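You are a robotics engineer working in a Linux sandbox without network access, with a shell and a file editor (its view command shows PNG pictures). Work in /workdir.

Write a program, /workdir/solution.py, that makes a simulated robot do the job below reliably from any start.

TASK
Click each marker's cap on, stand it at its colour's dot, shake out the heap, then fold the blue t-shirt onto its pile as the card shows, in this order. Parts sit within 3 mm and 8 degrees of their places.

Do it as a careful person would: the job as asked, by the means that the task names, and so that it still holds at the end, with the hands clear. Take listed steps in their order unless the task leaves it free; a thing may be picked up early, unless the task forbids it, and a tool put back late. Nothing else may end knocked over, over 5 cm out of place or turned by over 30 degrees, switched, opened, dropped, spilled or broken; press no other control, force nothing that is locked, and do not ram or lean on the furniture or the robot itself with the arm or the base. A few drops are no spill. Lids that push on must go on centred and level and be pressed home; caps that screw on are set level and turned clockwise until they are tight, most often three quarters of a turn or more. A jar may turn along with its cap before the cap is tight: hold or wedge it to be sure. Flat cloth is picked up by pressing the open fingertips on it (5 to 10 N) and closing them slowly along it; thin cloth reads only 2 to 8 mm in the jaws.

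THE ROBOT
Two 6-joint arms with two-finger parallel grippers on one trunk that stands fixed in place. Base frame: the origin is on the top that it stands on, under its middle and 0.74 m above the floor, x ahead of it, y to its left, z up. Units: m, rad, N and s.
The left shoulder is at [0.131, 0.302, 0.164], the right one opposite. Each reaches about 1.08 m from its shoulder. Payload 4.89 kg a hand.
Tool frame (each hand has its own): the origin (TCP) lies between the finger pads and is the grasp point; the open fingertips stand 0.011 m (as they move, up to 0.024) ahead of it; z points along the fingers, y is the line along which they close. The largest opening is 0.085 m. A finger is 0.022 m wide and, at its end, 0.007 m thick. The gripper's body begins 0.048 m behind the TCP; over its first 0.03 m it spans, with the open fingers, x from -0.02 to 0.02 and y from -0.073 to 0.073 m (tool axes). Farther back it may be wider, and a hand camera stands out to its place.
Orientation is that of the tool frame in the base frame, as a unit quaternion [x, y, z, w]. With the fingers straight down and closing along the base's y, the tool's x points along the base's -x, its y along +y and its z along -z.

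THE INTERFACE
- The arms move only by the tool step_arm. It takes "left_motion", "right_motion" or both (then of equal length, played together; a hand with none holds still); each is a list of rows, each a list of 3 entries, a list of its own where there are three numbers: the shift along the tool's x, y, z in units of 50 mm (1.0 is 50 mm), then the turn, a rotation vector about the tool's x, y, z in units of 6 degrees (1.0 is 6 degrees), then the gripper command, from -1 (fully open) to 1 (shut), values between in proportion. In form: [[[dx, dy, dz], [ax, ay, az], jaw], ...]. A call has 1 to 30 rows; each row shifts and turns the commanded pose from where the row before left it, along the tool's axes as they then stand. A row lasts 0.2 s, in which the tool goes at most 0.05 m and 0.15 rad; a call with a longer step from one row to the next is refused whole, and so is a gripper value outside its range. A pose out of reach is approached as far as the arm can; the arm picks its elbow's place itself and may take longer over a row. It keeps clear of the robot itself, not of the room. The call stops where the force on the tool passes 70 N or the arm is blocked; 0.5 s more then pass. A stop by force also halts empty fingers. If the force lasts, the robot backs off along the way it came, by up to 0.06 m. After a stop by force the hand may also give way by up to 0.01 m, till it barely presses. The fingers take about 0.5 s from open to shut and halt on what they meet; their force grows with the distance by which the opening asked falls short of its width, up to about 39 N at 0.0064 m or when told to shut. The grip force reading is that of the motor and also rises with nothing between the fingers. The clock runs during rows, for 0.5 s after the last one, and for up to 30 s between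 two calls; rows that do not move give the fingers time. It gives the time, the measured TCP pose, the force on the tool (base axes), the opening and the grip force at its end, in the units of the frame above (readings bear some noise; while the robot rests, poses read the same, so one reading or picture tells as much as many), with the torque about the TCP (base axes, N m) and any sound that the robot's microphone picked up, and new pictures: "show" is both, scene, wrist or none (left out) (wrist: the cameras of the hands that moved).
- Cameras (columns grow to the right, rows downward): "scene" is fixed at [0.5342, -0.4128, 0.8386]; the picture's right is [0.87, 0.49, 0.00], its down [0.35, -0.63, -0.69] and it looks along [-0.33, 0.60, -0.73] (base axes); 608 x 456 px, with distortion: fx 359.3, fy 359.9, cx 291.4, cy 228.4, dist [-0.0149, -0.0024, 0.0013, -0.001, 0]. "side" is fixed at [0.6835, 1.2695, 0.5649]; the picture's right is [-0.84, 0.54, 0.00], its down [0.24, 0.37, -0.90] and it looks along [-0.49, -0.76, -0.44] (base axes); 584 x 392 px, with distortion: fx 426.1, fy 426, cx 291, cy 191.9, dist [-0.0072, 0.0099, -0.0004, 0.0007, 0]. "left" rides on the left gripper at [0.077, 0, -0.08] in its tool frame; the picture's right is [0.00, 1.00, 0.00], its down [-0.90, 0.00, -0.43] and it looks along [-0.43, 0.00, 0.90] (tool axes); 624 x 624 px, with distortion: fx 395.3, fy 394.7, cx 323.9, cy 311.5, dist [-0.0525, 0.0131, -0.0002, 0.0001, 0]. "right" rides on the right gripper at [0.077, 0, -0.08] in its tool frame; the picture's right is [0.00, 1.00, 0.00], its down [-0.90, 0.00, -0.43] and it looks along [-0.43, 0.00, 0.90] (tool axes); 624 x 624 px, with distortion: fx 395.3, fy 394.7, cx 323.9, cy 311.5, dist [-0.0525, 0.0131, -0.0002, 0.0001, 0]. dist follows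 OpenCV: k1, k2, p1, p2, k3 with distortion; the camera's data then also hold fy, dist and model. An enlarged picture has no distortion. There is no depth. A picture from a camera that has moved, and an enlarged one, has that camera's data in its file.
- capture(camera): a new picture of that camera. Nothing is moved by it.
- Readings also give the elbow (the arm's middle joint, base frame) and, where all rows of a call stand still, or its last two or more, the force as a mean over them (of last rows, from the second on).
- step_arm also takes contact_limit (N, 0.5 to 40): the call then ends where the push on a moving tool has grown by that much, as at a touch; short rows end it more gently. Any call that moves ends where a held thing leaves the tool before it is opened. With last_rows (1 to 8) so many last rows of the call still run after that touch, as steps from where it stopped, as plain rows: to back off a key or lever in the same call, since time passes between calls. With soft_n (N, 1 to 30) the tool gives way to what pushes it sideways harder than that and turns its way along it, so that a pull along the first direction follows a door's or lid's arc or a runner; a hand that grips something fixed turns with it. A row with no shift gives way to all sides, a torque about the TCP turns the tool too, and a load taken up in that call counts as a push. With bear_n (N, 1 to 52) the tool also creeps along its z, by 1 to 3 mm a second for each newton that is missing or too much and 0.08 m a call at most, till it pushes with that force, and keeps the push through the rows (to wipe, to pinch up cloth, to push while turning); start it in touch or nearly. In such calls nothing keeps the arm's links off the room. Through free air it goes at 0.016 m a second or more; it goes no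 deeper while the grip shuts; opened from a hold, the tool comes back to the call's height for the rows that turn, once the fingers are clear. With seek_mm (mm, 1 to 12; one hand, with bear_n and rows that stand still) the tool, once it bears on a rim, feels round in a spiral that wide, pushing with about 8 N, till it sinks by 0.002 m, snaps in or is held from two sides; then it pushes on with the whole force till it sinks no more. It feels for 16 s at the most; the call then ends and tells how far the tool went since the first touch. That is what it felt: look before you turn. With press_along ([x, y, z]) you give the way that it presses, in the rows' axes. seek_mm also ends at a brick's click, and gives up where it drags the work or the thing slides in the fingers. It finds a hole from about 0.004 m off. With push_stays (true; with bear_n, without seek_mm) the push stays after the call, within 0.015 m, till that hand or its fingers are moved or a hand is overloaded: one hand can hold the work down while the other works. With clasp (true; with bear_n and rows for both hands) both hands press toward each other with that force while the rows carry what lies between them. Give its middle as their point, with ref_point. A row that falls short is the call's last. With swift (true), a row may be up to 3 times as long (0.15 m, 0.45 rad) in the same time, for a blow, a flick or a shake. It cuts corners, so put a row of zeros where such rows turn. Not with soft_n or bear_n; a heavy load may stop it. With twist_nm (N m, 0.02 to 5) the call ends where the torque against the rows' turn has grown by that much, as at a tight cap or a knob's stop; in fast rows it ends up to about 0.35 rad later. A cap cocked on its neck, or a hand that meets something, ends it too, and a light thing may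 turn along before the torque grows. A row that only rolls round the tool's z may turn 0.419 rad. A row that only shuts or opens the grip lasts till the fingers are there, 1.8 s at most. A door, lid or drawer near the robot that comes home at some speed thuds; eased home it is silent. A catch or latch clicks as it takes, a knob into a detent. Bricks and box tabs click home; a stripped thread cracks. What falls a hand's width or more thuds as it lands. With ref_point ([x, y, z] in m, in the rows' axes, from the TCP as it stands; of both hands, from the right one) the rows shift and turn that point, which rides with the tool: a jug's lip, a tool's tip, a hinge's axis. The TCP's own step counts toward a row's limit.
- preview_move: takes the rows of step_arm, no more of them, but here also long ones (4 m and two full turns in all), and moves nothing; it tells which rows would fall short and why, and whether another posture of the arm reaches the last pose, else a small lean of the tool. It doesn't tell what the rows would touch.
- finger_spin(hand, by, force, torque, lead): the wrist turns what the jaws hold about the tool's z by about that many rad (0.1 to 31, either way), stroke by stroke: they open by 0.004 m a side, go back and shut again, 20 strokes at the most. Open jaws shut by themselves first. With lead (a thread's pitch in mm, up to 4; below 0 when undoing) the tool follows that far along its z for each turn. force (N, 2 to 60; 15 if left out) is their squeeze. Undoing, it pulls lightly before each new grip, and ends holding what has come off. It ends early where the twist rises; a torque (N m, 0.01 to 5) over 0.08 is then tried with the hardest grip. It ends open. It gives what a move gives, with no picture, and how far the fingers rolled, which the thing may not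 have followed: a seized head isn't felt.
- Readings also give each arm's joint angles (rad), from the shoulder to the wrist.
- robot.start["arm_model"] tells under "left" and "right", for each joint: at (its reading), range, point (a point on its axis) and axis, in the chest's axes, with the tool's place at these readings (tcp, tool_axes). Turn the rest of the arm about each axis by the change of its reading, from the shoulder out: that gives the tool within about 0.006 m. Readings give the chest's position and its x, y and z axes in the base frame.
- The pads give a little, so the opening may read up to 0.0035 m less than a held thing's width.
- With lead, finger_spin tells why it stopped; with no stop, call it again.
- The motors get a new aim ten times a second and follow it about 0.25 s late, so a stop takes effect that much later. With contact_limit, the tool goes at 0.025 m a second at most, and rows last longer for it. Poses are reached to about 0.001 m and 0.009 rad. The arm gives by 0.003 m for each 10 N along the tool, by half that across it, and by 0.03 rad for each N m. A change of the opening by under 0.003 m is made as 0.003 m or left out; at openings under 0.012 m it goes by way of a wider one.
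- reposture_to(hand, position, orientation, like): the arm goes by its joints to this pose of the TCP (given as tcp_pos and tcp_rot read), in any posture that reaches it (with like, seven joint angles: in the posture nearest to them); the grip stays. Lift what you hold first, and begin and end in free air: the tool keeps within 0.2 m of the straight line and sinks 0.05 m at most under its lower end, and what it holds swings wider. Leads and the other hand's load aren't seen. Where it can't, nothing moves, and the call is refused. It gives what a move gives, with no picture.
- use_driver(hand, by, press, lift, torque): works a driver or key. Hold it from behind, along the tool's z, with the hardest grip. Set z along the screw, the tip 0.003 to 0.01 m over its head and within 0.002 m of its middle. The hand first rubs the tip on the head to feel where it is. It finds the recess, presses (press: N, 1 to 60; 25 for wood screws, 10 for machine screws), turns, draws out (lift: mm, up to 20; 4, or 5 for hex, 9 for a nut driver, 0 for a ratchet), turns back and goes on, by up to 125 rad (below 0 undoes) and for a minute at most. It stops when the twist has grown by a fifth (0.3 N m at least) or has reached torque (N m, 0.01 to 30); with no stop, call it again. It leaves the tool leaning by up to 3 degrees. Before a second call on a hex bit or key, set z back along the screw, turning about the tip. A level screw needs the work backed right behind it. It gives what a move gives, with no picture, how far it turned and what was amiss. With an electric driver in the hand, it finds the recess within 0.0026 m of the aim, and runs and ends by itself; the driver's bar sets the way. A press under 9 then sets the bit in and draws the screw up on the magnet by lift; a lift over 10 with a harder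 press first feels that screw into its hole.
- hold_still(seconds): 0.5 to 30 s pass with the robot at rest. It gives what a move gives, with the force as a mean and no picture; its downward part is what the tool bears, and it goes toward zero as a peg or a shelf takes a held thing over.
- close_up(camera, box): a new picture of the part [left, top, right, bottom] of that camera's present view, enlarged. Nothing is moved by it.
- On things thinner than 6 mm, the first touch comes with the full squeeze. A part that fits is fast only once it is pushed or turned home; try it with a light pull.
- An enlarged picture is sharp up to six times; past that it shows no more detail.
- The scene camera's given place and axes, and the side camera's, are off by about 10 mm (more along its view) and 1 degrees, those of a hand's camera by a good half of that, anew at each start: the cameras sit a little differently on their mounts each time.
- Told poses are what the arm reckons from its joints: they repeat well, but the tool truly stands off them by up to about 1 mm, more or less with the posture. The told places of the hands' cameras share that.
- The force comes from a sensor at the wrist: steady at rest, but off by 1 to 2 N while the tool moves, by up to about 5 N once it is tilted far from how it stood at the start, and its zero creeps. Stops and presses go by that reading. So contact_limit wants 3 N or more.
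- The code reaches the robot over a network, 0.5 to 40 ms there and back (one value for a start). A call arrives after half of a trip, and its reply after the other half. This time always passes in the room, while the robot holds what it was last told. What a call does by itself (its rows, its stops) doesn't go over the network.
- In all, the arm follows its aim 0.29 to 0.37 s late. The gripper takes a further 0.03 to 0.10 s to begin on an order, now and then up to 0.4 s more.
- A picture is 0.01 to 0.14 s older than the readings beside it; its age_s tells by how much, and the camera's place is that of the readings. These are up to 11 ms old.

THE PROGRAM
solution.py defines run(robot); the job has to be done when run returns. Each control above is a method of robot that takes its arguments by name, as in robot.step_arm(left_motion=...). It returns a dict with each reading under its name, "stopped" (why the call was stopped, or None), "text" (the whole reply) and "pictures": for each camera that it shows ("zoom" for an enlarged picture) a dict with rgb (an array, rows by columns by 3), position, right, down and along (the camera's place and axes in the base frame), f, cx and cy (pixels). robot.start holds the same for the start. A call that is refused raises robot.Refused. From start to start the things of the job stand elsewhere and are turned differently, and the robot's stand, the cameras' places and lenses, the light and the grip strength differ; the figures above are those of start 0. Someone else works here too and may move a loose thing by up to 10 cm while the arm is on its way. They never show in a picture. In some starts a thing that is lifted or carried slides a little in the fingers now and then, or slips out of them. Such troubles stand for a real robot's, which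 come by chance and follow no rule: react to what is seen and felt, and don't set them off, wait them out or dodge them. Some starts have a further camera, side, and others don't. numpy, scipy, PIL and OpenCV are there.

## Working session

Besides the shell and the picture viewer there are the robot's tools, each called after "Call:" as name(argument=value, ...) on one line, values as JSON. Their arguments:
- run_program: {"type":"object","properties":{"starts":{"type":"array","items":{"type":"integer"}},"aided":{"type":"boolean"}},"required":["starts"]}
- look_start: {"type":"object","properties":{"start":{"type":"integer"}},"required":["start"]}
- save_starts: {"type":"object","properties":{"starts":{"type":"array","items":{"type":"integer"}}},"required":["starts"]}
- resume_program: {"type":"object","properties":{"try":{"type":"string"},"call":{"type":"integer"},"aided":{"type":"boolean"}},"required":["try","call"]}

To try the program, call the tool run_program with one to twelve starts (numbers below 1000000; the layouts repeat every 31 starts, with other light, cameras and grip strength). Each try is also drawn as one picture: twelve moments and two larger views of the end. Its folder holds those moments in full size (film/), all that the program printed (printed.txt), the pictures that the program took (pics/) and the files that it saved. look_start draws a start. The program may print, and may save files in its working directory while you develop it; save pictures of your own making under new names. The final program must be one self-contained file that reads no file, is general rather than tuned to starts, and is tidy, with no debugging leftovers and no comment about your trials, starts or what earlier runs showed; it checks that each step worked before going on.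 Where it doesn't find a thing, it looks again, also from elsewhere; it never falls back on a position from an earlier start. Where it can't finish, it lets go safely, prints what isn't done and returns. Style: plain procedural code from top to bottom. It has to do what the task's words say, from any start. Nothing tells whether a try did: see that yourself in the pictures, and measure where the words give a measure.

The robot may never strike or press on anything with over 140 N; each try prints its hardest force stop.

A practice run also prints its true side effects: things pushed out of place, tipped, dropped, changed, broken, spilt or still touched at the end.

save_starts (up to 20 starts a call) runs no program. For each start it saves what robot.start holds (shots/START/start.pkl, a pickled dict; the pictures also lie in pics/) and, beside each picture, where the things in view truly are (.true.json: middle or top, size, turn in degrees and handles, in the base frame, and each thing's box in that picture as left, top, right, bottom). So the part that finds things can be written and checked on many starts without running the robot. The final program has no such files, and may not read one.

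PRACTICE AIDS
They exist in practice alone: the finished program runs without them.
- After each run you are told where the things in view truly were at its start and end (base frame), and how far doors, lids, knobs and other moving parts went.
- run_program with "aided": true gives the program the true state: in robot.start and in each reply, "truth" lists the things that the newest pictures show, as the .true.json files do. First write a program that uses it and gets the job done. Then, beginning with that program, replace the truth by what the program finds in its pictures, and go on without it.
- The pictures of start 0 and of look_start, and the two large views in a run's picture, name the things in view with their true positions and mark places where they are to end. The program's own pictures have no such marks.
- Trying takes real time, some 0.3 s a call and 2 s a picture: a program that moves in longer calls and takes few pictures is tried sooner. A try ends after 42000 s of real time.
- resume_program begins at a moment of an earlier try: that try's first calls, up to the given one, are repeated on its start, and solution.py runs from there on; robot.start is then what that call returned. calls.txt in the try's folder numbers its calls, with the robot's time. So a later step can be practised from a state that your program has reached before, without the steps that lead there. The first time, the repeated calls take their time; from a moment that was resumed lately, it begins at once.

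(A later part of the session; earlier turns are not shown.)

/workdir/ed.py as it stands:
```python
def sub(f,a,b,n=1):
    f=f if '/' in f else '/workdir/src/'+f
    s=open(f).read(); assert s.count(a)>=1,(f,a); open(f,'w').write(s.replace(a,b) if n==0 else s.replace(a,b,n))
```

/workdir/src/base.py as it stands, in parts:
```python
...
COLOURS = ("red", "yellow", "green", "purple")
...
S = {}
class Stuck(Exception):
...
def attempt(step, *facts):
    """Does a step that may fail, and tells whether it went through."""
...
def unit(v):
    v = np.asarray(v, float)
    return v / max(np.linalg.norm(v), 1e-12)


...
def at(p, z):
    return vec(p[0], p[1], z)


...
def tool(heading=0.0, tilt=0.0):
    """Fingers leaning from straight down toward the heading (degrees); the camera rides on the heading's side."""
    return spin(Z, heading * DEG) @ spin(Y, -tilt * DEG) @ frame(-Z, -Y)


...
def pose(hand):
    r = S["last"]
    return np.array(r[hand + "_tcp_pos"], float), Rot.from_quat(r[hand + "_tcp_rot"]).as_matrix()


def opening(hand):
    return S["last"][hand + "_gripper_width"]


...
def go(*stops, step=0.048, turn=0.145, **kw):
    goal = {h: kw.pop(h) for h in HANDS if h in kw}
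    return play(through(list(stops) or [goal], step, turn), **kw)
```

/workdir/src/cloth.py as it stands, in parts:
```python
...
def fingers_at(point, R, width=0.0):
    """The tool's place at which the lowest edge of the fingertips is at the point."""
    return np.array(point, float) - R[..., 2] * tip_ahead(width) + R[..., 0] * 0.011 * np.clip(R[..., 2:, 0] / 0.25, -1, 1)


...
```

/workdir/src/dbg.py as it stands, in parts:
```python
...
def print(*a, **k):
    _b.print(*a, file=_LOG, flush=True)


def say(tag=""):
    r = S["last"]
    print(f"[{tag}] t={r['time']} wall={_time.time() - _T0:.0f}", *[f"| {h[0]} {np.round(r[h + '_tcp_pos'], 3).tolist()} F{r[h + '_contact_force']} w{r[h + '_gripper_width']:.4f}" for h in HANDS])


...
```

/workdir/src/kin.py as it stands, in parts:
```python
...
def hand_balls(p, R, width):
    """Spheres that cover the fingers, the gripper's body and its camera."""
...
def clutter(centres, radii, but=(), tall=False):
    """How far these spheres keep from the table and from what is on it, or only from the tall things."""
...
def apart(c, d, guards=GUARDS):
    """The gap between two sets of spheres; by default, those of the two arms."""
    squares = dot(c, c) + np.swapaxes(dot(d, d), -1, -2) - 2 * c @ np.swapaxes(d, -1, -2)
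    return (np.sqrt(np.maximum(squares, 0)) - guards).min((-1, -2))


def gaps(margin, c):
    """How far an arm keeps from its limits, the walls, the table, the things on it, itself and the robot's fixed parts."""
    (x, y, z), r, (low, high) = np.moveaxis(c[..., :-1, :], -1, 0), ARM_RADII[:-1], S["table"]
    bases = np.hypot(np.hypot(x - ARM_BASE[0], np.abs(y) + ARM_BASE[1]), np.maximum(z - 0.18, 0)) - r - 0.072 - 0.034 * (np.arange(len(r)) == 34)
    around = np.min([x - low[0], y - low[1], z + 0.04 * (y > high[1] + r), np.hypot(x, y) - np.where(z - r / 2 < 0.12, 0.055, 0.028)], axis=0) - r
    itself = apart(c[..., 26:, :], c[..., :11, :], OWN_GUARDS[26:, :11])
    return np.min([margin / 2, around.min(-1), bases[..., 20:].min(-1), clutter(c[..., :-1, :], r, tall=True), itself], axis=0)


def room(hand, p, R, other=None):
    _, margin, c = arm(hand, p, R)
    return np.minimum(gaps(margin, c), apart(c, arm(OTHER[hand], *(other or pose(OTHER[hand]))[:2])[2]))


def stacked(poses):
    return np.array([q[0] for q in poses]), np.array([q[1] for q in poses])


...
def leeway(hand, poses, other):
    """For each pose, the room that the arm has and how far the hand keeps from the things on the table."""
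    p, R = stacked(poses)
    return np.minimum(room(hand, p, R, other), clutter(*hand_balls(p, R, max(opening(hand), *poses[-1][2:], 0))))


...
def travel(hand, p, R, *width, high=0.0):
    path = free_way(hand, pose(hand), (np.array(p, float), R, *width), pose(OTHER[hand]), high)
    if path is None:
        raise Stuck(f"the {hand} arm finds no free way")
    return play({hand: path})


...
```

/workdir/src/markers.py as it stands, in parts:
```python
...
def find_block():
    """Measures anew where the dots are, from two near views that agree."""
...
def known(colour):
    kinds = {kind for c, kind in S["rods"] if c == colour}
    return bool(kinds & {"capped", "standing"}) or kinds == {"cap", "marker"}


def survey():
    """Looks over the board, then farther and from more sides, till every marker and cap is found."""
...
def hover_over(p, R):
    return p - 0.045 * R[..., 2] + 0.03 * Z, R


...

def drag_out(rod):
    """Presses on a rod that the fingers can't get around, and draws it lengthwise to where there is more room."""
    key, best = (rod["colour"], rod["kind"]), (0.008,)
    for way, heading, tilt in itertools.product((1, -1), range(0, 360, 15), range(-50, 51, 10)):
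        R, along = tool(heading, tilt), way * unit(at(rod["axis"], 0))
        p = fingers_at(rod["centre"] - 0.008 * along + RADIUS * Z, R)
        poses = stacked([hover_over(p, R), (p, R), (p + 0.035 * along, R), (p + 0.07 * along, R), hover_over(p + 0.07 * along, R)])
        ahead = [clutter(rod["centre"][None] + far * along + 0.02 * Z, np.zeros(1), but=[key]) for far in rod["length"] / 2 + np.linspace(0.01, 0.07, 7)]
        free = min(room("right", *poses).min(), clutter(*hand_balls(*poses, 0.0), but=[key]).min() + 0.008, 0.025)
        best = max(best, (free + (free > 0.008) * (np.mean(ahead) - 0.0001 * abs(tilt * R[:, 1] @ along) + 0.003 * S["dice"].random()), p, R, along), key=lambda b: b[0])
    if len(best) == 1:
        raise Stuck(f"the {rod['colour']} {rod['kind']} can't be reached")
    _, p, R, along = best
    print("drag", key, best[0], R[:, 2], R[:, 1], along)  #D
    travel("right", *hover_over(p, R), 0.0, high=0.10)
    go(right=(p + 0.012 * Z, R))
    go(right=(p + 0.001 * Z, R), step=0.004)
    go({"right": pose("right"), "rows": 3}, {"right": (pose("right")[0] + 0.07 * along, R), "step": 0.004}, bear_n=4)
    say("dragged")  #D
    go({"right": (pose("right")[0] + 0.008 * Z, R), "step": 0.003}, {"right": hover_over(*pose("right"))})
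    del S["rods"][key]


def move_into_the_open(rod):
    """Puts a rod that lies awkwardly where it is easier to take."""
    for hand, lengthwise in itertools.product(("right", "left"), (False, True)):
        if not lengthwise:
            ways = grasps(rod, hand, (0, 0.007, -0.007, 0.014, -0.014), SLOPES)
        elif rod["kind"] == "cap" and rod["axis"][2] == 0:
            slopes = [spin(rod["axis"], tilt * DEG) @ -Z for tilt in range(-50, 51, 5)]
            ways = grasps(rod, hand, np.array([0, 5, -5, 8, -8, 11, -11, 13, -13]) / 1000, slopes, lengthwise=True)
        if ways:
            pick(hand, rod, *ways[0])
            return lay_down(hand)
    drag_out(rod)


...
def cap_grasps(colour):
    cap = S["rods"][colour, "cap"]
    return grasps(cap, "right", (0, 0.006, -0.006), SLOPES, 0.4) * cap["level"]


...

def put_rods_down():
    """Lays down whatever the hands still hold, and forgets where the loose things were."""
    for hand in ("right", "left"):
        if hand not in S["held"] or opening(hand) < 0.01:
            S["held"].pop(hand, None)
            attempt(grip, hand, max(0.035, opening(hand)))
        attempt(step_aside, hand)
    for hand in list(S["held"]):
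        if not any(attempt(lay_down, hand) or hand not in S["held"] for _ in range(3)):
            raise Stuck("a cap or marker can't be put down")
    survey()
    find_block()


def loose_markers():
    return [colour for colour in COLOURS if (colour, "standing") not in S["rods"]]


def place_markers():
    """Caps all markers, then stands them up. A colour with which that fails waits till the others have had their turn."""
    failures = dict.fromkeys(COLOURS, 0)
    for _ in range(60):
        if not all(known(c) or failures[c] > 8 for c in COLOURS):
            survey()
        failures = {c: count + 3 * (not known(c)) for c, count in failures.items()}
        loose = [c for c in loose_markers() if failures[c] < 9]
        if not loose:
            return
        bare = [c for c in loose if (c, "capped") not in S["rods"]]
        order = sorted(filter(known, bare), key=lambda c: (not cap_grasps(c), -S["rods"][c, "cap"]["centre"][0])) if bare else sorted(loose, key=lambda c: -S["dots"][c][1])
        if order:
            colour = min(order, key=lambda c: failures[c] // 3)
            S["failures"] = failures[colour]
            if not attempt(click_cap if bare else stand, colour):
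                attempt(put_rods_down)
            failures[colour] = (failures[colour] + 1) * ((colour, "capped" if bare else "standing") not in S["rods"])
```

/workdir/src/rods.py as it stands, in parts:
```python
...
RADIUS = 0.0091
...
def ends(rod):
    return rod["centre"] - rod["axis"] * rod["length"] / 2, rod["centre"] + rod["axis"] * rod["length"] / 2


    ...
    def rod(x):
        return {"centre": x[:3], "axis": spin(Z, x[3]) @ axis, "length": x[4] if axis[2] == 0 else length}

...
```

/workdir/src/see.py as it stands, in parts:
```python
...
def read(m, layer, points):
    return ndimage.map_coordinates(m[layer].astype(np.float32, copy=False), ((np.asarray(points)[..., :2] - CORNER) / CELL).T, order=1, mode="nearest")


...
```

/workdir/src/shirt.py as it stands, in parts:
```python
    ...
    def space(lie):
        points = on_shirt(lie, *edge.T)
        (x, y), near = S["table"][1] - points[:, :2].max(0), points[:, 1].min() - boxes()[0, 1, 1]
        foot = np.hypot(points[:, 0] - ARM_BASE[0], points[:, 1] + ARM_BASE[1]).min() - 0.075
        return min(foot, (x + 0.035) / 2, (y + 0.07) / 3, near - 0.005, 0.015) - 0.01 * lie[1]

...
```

View /workdir/tmp/a.png

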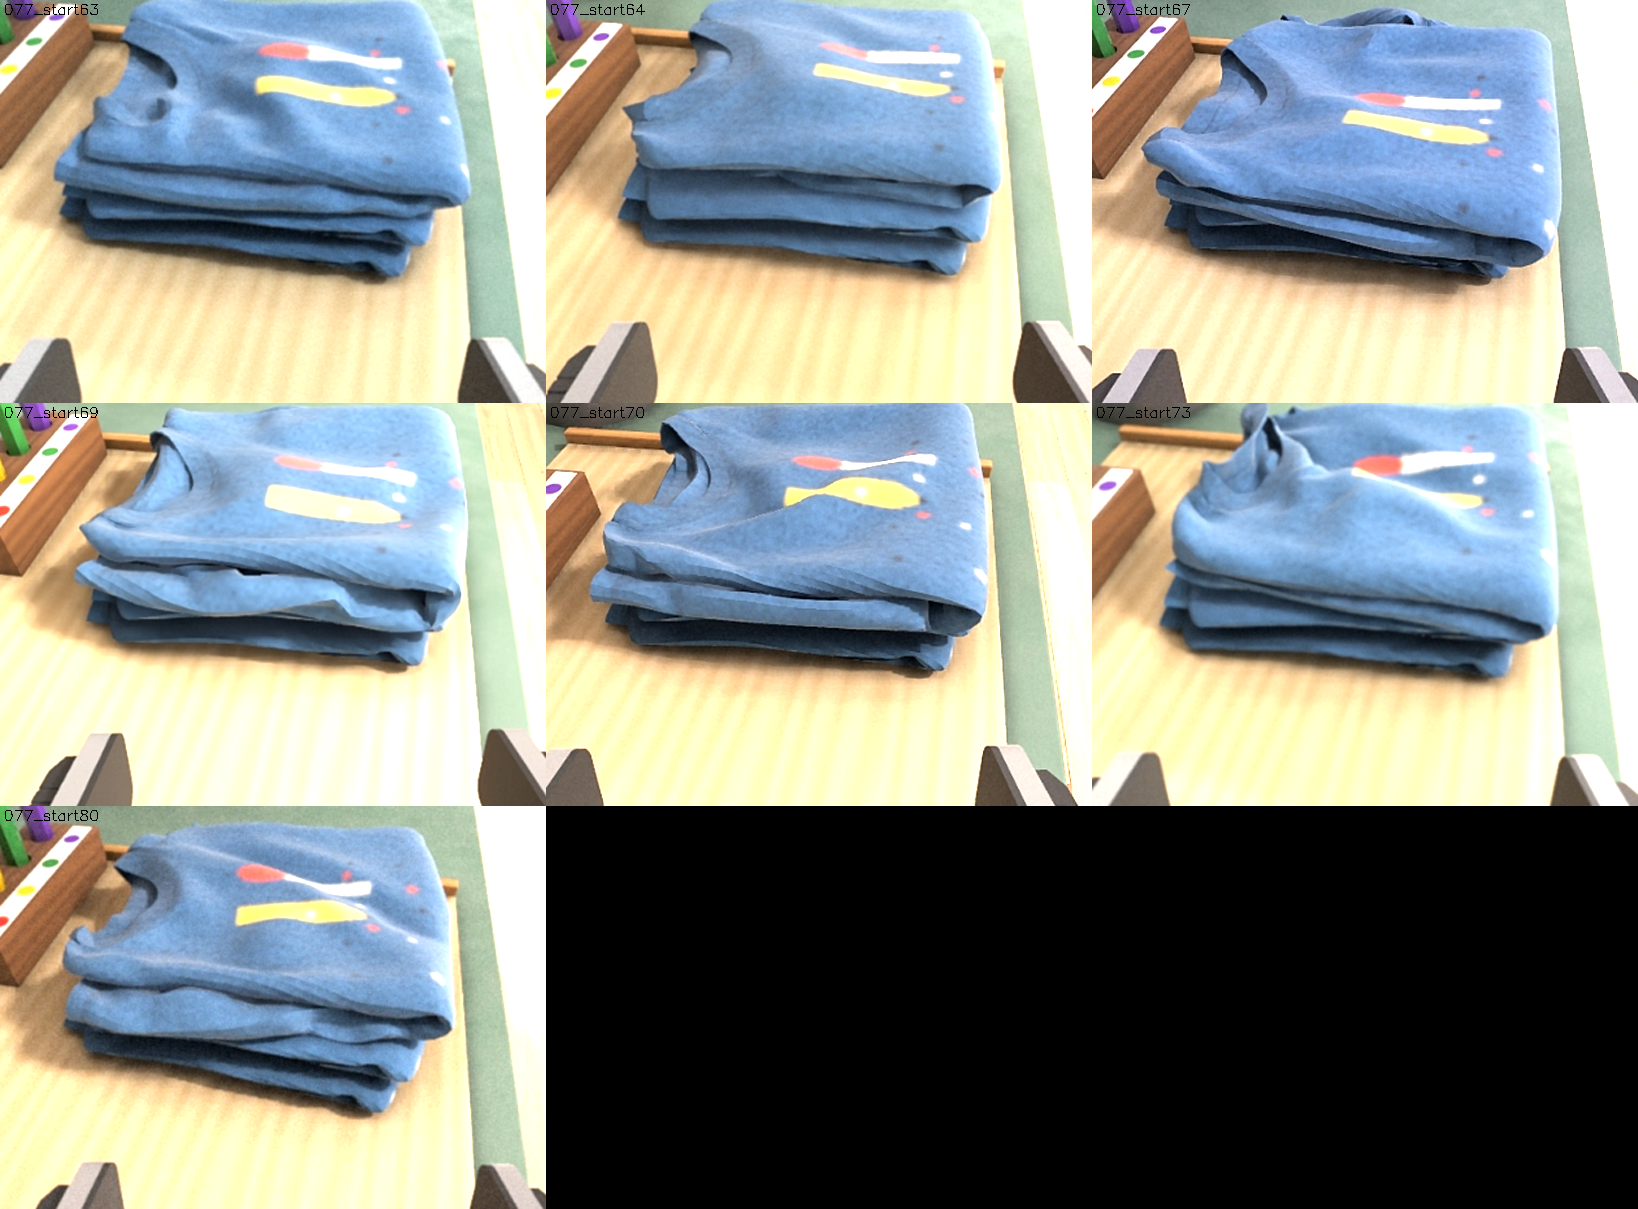

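```bash
cd /workdir && grep -c "^drag" runs/0[5-7]*/log.txt | grep -v ":0" | tr '\n' ' '; cp src/markers.py src/markers_v3.py; cp src/kin.py src/kin_v3.py; cp src/shirt.py src/shirt_v6.py; cp src/cloth.py src/cloth_v9.py; cp src/see.py src/see_v3.py
python - <<'E'
from ed import sub
import re
s=open('src/markers.py').read()
a=s.index('def drag_out'); b=s.index('def move_into_the_open')
s=s[:a]+'''def shifts_of(rod):
    """The shifts along and across the rod that nothing blocks, each with the space that it would gain."""
    but, along, body = [(rod["colour"], rod["kind"])], unit(at(rod["axis"], 0)), np.linspace(*ends(rod), 8)
    for shift in np.outer([0.07, -0.07], along).tolist() + np.outer([0.018, -0.018], np.cross(Z, along)).tolist():
        places = np.linspace(body, body + shift, 8)
        beside, above = clutter(places + 0.002 * Z, 0.004, but), clutter(places[:, :, None] + 0.02 * Z, 0, but).mean(1)
        if beside.min() > min(beside[0], 0) - 0.001 and places[-1, :, 0].max() < max(body[:, 0].max(), S["table"][1, 0] - 0.05):
            yield np.array(shift), above[-1] - above[0]


def make_room(rod):
    """Presses on a rod that the fingers can't get around, or on one that lies against it, and draws it to where there is more space."""
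    best, body = (-np.inf,), np.linspace(*ends(rod), 12)
    near = {key: r for key, r in S["rods"].items() if r["kind"] != "standing" and apart(np.linspace(*ends(r), 12), body, 0.033) < 0}
    for key, shift, gain in [(key, *found) for key in near for found in shifts_of(near[key])]:
        for heading, tilt in itertools.product(range(0, 360, 15), range(-50, 51, 10)):
            R, axis = tool(heading, tilt), near[key]["axis"]
            p = fingers_at(near[key]["centre"] - 0.11 * (shift @ axis) * axis + RADIUS * Z, R)
            poses = stacked([hover_over(p, R), (p, R), (p + shift / 2, R), (p + shift, R), hover_over(p + shift, R)])
            free = min(room("right", *poses).min(), clutter(*hand_balls(*poses, 0.0), but=list(near)).min() + 0.008, 0.025)
            merit = free + 2 * gain + 0.1 * np.linalg.norm(shift) - 0.0001 * abs(tilt) * max(abs(R[:, 1] @ axis), 1 - abs(unit(shift) @ axis))
            if free > 0.008:
                best = max(best, (merit + 0.003 * S["dice"].random(), key, p, R, shift), key=lambda b: b[0])
    if len(best) == 1:
        raise Stuck(f"the {rod['colour']} {rod['kind']} can't be reached")
    _, key, p, R, shift = best
    print("drag", key, best[0], R[:, 2], R[:, 1], shift)  #D
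    S["drag"] = key, shift  #D
    travel("right", *hover_over(p, R), 0.0, high=0.10)
    go(right=(p + 0.012 * Z, R))
    go(right=(p + 0.001 * Z, R), step=0.004)
    del S["rods"][key]
    go({"right": pose("right"), "rows": 3}, {"right": (pose("right")[0] + shift, R), "step": 0.004}, bear_n=4)
    say("dragged")  #D
    go({"right": (pose("right")[0] + 0.008 * Z, R), "step": 0.003}, {"right": hover_over(*pose("right"))})


'''+s[b:]
s=s.replace("    drag_out(rod)\n","    make_room(rod)\n")
a=s.index('def put_rods_down'); b=s.index('def loose_markers')
s=s[:a]+'''def put_rods_down():
    """Lays down whatever the hands still hold, and looks anew where everything is."""
    for _ in range(4):
        for hand in ("right", "left"):
            if hand not in S["held"] or opening(hand) < 0.01:
                S["held"].pop(hand, None)
                attempt(grip, hand, max(0.035, opening(hand)))
            attempt(step_aside, hand)
        if all([attempt(lay_down, hand) for hand in list(S["held"])]):
            survey()
            return find_block()
    raise Stuck("a cap or marker can't be put down")


'''+s[b:]
a=s.index('def place_markers')
s=s[:a]+'''def place_markers():
    """Caps all markers, then stands them up. A colour with which that fails waits till the others have had their turn."""
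    failures = dict.fromkeys(COLOURS, 0)
    for _ in range(60):
        if not loose_markers() or max(failures.values()) > 11 or S["held"]:
            return
        if not all(map(known, COLOURS)):
            survey()
        failures = {c: count + 3 * (not known(c)) for c, count in failures.items()}
        bare = [c for c in loose_markers() if (c, "capped") not in S["rods"]]
        if bare:
            order = sorted(filter(known, bare), key=lambda c: (not cap_grasps(c), -S["rods"][c, "cap"]["centre"][0]))
        else:
            order = sorted(loose_markers(), key=lambda c: -S["dots"][c][1])
        if order:
            colour = min(order, key=lambda c: failures[c] // 3)
            S["failures"] = failures[colour]
            if not attempt(click_cap if bare else stand, colour):
                attempt(put_rods_down)
            failures[colour] = (failures[colour] + 1) * ((colour, "capped" if bare else "standing") not in S["rods"])
'''
open('src/markers.py','w').write(s)
sub('kin.py','''    """For each pose, the room that the arm has and how far the hand keeps from the things on the table."""
    p, R = stacked(poses)
    return np.minimum(room(hand, p, R, other), clutter(*hand_balls(p, R, max(opening(hand), *poses[-1][2:], 0))))
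''','''    """For each pose, the room that the arm has and how far the hand, with a rod that it holds, keeps from the things on the table."""
    p, R = stacked(poses)
    free = np.minimum(room(hand, p, R, other), clutter(*hand_balls(p, R, max(opening(hand), *poses[-1][2:], 0))))
    if hand in S["held"]:
        free = np.minimum(free, clutter(p[:, None] + np.linspace(*ends(S["held"][hand]), 8) @ np.swapaxes(R, 1, 2), 0.012))
    return free
''')
sub('kin.py','0.034 * (np.arange(len(r)) == 34)','0.039 * (np.arange(len(r)) == 34)')
E
cat src/m1.py src/b1.py dev.sh; cat tm.py | head -30
```

```text
runs/052_start0/log.txt:1 runs/053_start0/log.txt:1 runs/054_start0/log.txt:1 runs/055_start0/log.txt:1 runs/058_start0/log.txt:1 runs/059_start0/log.txt:1 runs/062_start0/log.txt:1 runs/063_start0/log.txt:1 runs/066_start13/log.txt:1 runs/066_start3/log.txt:1 runs/066_start4/log.txt:1 runs/066_start9/log.txt:1 runs/071_start15/log.txt:1 runs/071_start16/log.txt:1 runs/071_start23/log.txt:1 runs/071_start25/log.txt:2 runs/071_start5/log.txt:2 runs/071_start8/log.txt:2 runs/073_start17/log.txt:1 runs/077_start77/log.txt:12 

def run(robot):
    global V
    begin(robot)
    V = {"off": 0.0015 * (START in (5, 8, 28, 29))}
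    def job():
        set_up_cameras()
        place_markers()
        travel("left", *ASIDE, high=0.12)
        slide_block(np.zeros(3))
        print("RESULT", [c for c in COLOURS if not stands(c)], S["last"]["time"])
    guarded(job)


def run(robot):
    global V
    begin(robot)
    V = {"stroke": [(0.075, 0.0, 0.028), (0.075, 0.004, 0.044)][ORDER.index(START) % 2 if START in ORDER else 0], "time": 330}
    S["dice"] = np.random.default_rng(START)
    def job():
        quick_setup()
        pretend_slid()
        try:
            fold_shirt()
            print("RESULT ok")
        except Stuck:
            inspect()
    guarded(job)


ORDER = [0, 1, 5, 6, 4, 8, 9, 10, 2, 3, 13, 29]
./mk.sh base.py kin.py cam.py dbg.py rods.py markers.py cloth.py see.py shirt.py ${1:-main.py}
import pickle,glob,sys,os
exec(''.join(open('src/'+f).read() for f in ['base.py','kin.py','cam.py','rods.py','markers.py','cloth.py']))
np.set_printoptions(precision=3,suppress=True,linewidth=200)
from fake import Fake
begin(Fake(0,globals()))
def setpose(h,p,R): S['last']=dict(S['last'],**{h+'_tcp_pos':list(p),h+'_tcp_rot':Rot.from_matrix(R).as_quat().tolist()})
def load(f):
    d=pickle.load(open(f,'rb')); S['shift']=d['shift']; S['table']=np.array([[-0.33, -0.63], [0.52, 0.80]]) + d['shift'][:2]; S['mount']=d['mount']
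    for h in HANDS: setpose(h,*d['poses'][h])
    return d
def sheet(ims,W,n=312,out='tmp/a.png'):
    L=[]
    for im,t in ims:
        im=cv2.resize(np.ascontiguousarray(im[:,:,::-1]),(n,n),interpolation=cv2.INTER_AREA); cv2.putText(im,t,(3,12),0,0.42,(0,255,255),1); L.append(im)
    L+=[np.zeros_like(L[0])]*(-len(L)%W)
    cv2.imwrite(out,np.vstack([np.hstack(L[i:i+W]) for i in range(0,len(L),W)]))
def terms(hand,p,R):
    _, margin, c = arm(hand, p, R)
    (x, y, z), r, (low, high) = np.moveaxis(c[..., :-1, :], -1, 0), ARM_RADII[:-1], S["table"]
    bases = np.hypot(np.hypot(x - ARM_BASE[0], np.abs(y) + ARM_BASE[1]), np.maximum(z - 0.18, 0)) - r - 0.072 - 0.034 * (np.arange(len(r)) == 34)
    mast=(np.hypot(x, y) - np.where(z - r / 2 < 0.12, 0.055, 0.028)-r)
    D=np.linalg.norm(c[:,None]-c,axis=-1)-OWN_GUARDS
    def am(M,i0=0,j0=0): i,j=np.unravel_index(M.argmin(),M.shape); return (round(float(M.min()),3),int(i+i0),int(j+j0))
    return dict(margin=round(margin/2,3),wall=(np.min([x-low[0],y-low[1]],axis=0)-r).min().round(3),mast=(mast.min().round(3),mast.argmin()),bases=(bases[20:].min().round(3),20+bases[20:].argmin()),
      itself=am(D[26:,:11],26),fore=am(D[19:26,:6],19),handfore=am(D[31:,13:23],31,13),other=apart(c, arm(OTHER[hand], *pose(OTHER[hand]))[2]).round(3))
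np.set_printoptions(legacy='1.25')
```

```bash
cd /workdir && wc -l src/*.py && cat dev.sh && cat src/main.py && cat src/dbg.py
```

```text
    19 src/b1.py
    30 src/b2.py
   155 src/base.py
    64 src/c1.py
   110 src/cam.py
   184 src/cloth.py
   149 src/cloth_v1.py
   123 src/cloth_v2.py
   146 src/cloth_v3.py
   148 src/cloth_v4.py
   156 src/cloth_v5.py
   156 src/cloth_v6.py
   166 src/cloth_v7.py
   166 src/cloth_v8.py
   184 src/cloth_v9.py
   183 src/dbg.py
    33 src/e1.py
    24 src/e2.py
    51 src/e3.py
    37 src/e4.py
    31 src/e5.py
    45 src/e6.py
    89 src/e7.py
    51 src/e8.py
    64 src/e9.py
    71 src/f1.py
    34 src/f2.py
    34 src/f3.py
   151 src/fold.py
   159 src/fold_v1.py
    88 src/g1.py
    91 src/g2.py
    55 src/g3.py
    14 src/g4.py
    52 src/g5.py
    84 src/g6.py
    65 src/g7.py
   117 src/h1.py
   185 src/kin.py
    67 src/kin_old.py
   125 src/kin_v1.py
   166 src/kin_v2.py
   182 src/kin_v3.py
    13 src/m1.py
    35 src/main.py
   500 src/markers.py
   296 src/markers_v1.py
   460 src/markers_v2.py
   484 src/markers_v3.py
    20 src/q1.py
   102 src/rods.py
    96 src/rods_v1.py
    96 src/rods_v2.py
   142 src/see.py
   138 src/see_v1.py
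   139 src/see_v2.py
   142 src/see_v3.py
   435 src/shirt.py
   284 src/shirt_v1.py
   302 src/shirt_v2.py
   328 src/shirt_v3.py
   396 src/shirt_v4.py
   405 src/shirt_v5.py
   435 src/shirt_v6.py
    20 src/x1.py
    18 src/x2.py
    52 src/x3.py
    48 src/x4.py
   134 src/x5.py
    17 src/y1.py
    17 src/y2.py
    39 src/y3.py
    92 src/z1.py
    52 src/z2.py
    35 src/z3.py
 10076 total
./mk.sh base.py kin.py cam.py dbg.py rods.py markers.py cloth.py see.py shirt.py ${1:-main.py}


def put_block_back():
    """Slides the marker block to where it stood at first, and looks whether the markers still stand in it."""
    approach({"left": ASIDE, "right": (*rest(), OPEN)})
    find_block()
    slide_block(np.zeros(3))
    for colour in COLOURS:
        if (colour, "standing") in S["rods"] and not stands(colour):
            del S["rods"][colour, "standing"]


def let_go():
    attempt(put_shirt_down)
    attempt(release, 0.04, HANDS)
    attempt(approach, {"left": ASIDE, "right": (*PARK["right"], OPEN)})


def run(robot):
    begin(robot)
    prepare()  #D
    folded = False
    if attempt(set_up_cameras) or attempt(set_up_cameras):
        attempt(place_markers)
        folded = not loose_markers() and attempt(fold_shirt)
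        attempt(put_block_back)
        if folded and loose_markers():
            attempt(place_markers)
            attempt(put_block_back)
    for colour in loose_markers():
        print(f"Not done: the {colour} marker doesn't stand capped at its dot.")
    if not folded:
        print("Not done: the blue t-shirt isn't folded onto its pile.")
    let_go()
    print("RESULT", loose_markers(), folded, S["last"]["time"])  #D

import time as _time, os as _os, re as _re, builtins as _b
_T0 = _time.time()
_m = _re.search(r"start(\d+)", _os.getcwd())
START = int(_m.group(1)) if _m else int(_os.environ.get("START", 0))
np.set_printoptions(precision=3, suppress=True, linewidth=200)
_LOG = open("log.txt", "w") if _m else None


def print(*a, **k):
    _b.print(*a, file=_LOG, flush=True)


def say(tag=""):
    r = S["last"]
    print(f"[{tag}] t={r['time']} wall={_time.time() - _T0:.0f}", *[f"| {h[0]} {np.round(r[h + '_tcp_pos'], 3).tolist()} F{r[h + '_contact_force']} w{r[h + '_gripper_width']:.4f}" for h in HANDS])


def shot(*cams):
    out = None
    for c in cams:
        r = S["robot"].capture(camera=c)
        for t in r.get("truth") or []:
            if t["name"] == "blue t-shirt":
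                out = t
    if out:
        print("   truth", out["own_corners"], out["neck"], out["lies_open"], out["top_z"])
    return out


_call = call


def call(name, **kw):
    r = _call(name, **kw)
    extra = [l for l in r["text"].splitlines() if not _re.match(r"(time|left_|right_|chest|stopped in row|left joints|right joints|head pan|stops so far)", l)]
    if extra and _LOG:
        print("   ##", name, " | ".join(extra)[:300], [np.round(np.r_[r[h + "_tcp_pos"], r[h + "_tcp_rot"]], 3).tolist() for h in HANDS] if "meet" in r["text"] else "")
    return r


import pickle as _pickle
_count = [0]
_snap = snap
TRUTH = [None]


def snap(hand, tag=""):
    r = S["robot"].capture(camera=hand)
    v = view(r["pictures"][hand], hand)
    t = [t for t in r.get("truth") or [] if t["name"] == "blue t-shirt"]
    TRUTH[0] = t[0] if t else None
    v["truth"] = r.get("truth")
    if tag:
        _count[0] += 1
        if t:
            print("   truth", tag, t[0].get("own_corners"), t[0].get("neck"), t[0].get("lies_open"), t[0].get("top_z"))
        if _LOG:
            _pickle.dump(dict(v=v, truth=TRUTH[0], shift=S["shift"], poses={h: pose(h) for h in HANDS}, all=r.get("truth")), open(f"v{_count[0]:02d}_{tag}.pkl", "wb"))
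    return v


def fake_markers():
    for colour in COLOURS:
        S["rods"][colour, "standing"] = dict(kind="standing", colour=colour, length=0.142, centre=at(S["dots"][colour] - 0.0283 * X, 0.088), axis=Z)


def quick_setup():
    if _LOG:
        set_up_cameras()
    else:
        T = {t["name"]: t for t in S["robot"].start["truth"]}
        S["shift"] = at(np.array(T["class board"]["centre"][:2]) - [0.285, -0.002], 0)
        S["table"] = np.array([[-0.33, -0.63], [0.52, 0.80]]) + S["shift"][:2]
        S["dots"] = {c: vec(0.1475, 0.048 + 0.04 * k, 0.049) + S["shift"] for k, c in enumerate(COLOURS)}
        park("left"); park("right")
    fake_markers()


def keep(tag, views):
    _count[0] += 1
    t = TRUTH[0]
    say(tag)
    if t:
        print("   truth", tag, {k: v for k, v in t.items() if k not in ("name", "box", "centre")})
    if _LOG:
        _pickle.dump(dict(views=views, v=views and views[0], truth=t, shift=S["shift"], mount=S["mount"], poses={h: pose(h) for h in HANDS}), open(f"v{_count[0]:02d}_{tag}.pkl", "wb"))


def resume_setup(path):
    d = _pickle.load(open("/workdir/runs/" + path, "rb"))
    S["shift"] = d["shift"]
    S["table"] = np.array([[-0.33, -0.63], [0.52, 0.80]]) + S["shift"][:2]
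    for v in d["views"]:
        place, axes = v["told"]
        S["mount"][v["hand"]] = np.r_[axes.T @ (v["place"] - place), cv2.Rodrigues(axes.T @ v["axes"])[0].ravel()]
    S["mount"].update(d.get("mount", {}))
    S["dots"] = {c: vec(0.1475, 0.048 + 0.04 * k, 0.049) + S["shift"] for k, c in enumerate(COLOURS)}
    fake_markers()
    pretend_slid()
    for h in HANDS:
        S["jaw"][h] = 1.0 if opening(h) < 0.012 else jaw_of(opening(h))


def pretend_slid():
    S["block moved"] = -Y * max(0, S["shift"][1] - 0.01 - S["shift"][0] / 3)
    for rod in S["rods"].values():
        rod["centre"] = rod["centre"] + S["block moved"]


_FILM = []


def film(tag, cams=HANDS, box=(130, 190, 520, 580)):
    if not _LOG or not cams:
        return
    for c in sorted(cams, key=str):
        if c in HANDS:
            im = S["robot"].capture(camera=c)["pictures"][c]["rgb"][box[1]:box[3], box[0]:box[2]]
        else:
            im = S["robot"].close_up(camera=c[0], box=list(c[1]))["pictures"]["zoom"]["rgb"]
        im = cv2.resize(np.ascontiguousarray(im[:, :, ::-1]), (260, 260), interpolation=cv2.INTER_AREA)
        cv2.putText(im, f"{tag} {c[0]}"[:30], (3, 14), 0, 0.45, (0, 255, 255), 1)
        _FILM.append(im)
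    n = 6
    rows = _FILM + [np.zeros_like(_FILM[0])] * (-len(_FILM) % n)
    cv2.imwrite("sheet.png", np.vstack([np.hstack(rows[i:i + n]) for i in range(0, len(rows), n)]))


RUN = int(_re.search(r"runs/(\d+)", _os.getcwd()).group(1)) if _m else int(_os.environ.get("RUN", 0))


def old_map(path, z=0.003):
    resume_setup(path)
    return cloth_map(_pickle.load(open("/workdir/runs/" + path, "rb"))["views"], z)


def guarded(f):
    try:
        f()
    except Exception as e:
        import traceback
        print("CRASH", traceback.format_exc()[-700:])
        say("end")


def truth(tag, hand="left"):
    snap(hand)
    t = TRUTH[0]
    print("   truth", tag, *(f"{h[0]} {tip_of(h)} {lean_of(h).round()}" for h in HANDS), *([t["own_corners"][:2], t["neck"], t["top_z"]] if t else []))


def oblique():
    approach({"right": lookout("right", vec(0.35, 0.081, 0.06) + S["shift"], 0.36, (100, 120, 80), ASIDE, (65, 55))})
    v = snap("right")
    if _LOG:
        cv2.imwrite("oblique.png", v["rgb"][:, :, ::-1])


def more_views(tag):
    views = []
    for heading, tilt in [(180, 25), (150, 12), (105, 25)]:
        approach({"right": lookout("right", vec(0.35, 0.081, 0.06) + S["shift"], 0.33, (heading, heading + 15), ASIDE, (tilt, tilt + 10))})
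        views.append(glance("right", False))
    keep(tag, views)


def failed(e):
    import traceback
    print("STUCK", e, [f.name for f in traceback.extract_tb(e.__traceback__)][1:], S["last"]["time"])


def true_rods(tag):
    r = S["robot"].capture(camera="scene")
    print("   true", tag, *[f"{t['name']} {t['centre']} {t.get('tilt')}" for t in r.get("truth") or [] if "marker" in t["name"]], sep=" | ")


V = {}


def prepare():
    S["dice"] = np.random.default_rng(START)
    V.update(stroke=[(0.075, 0.0, 0.028), (0.075, 0.004, 0.044)][START % 2], time=330)
```

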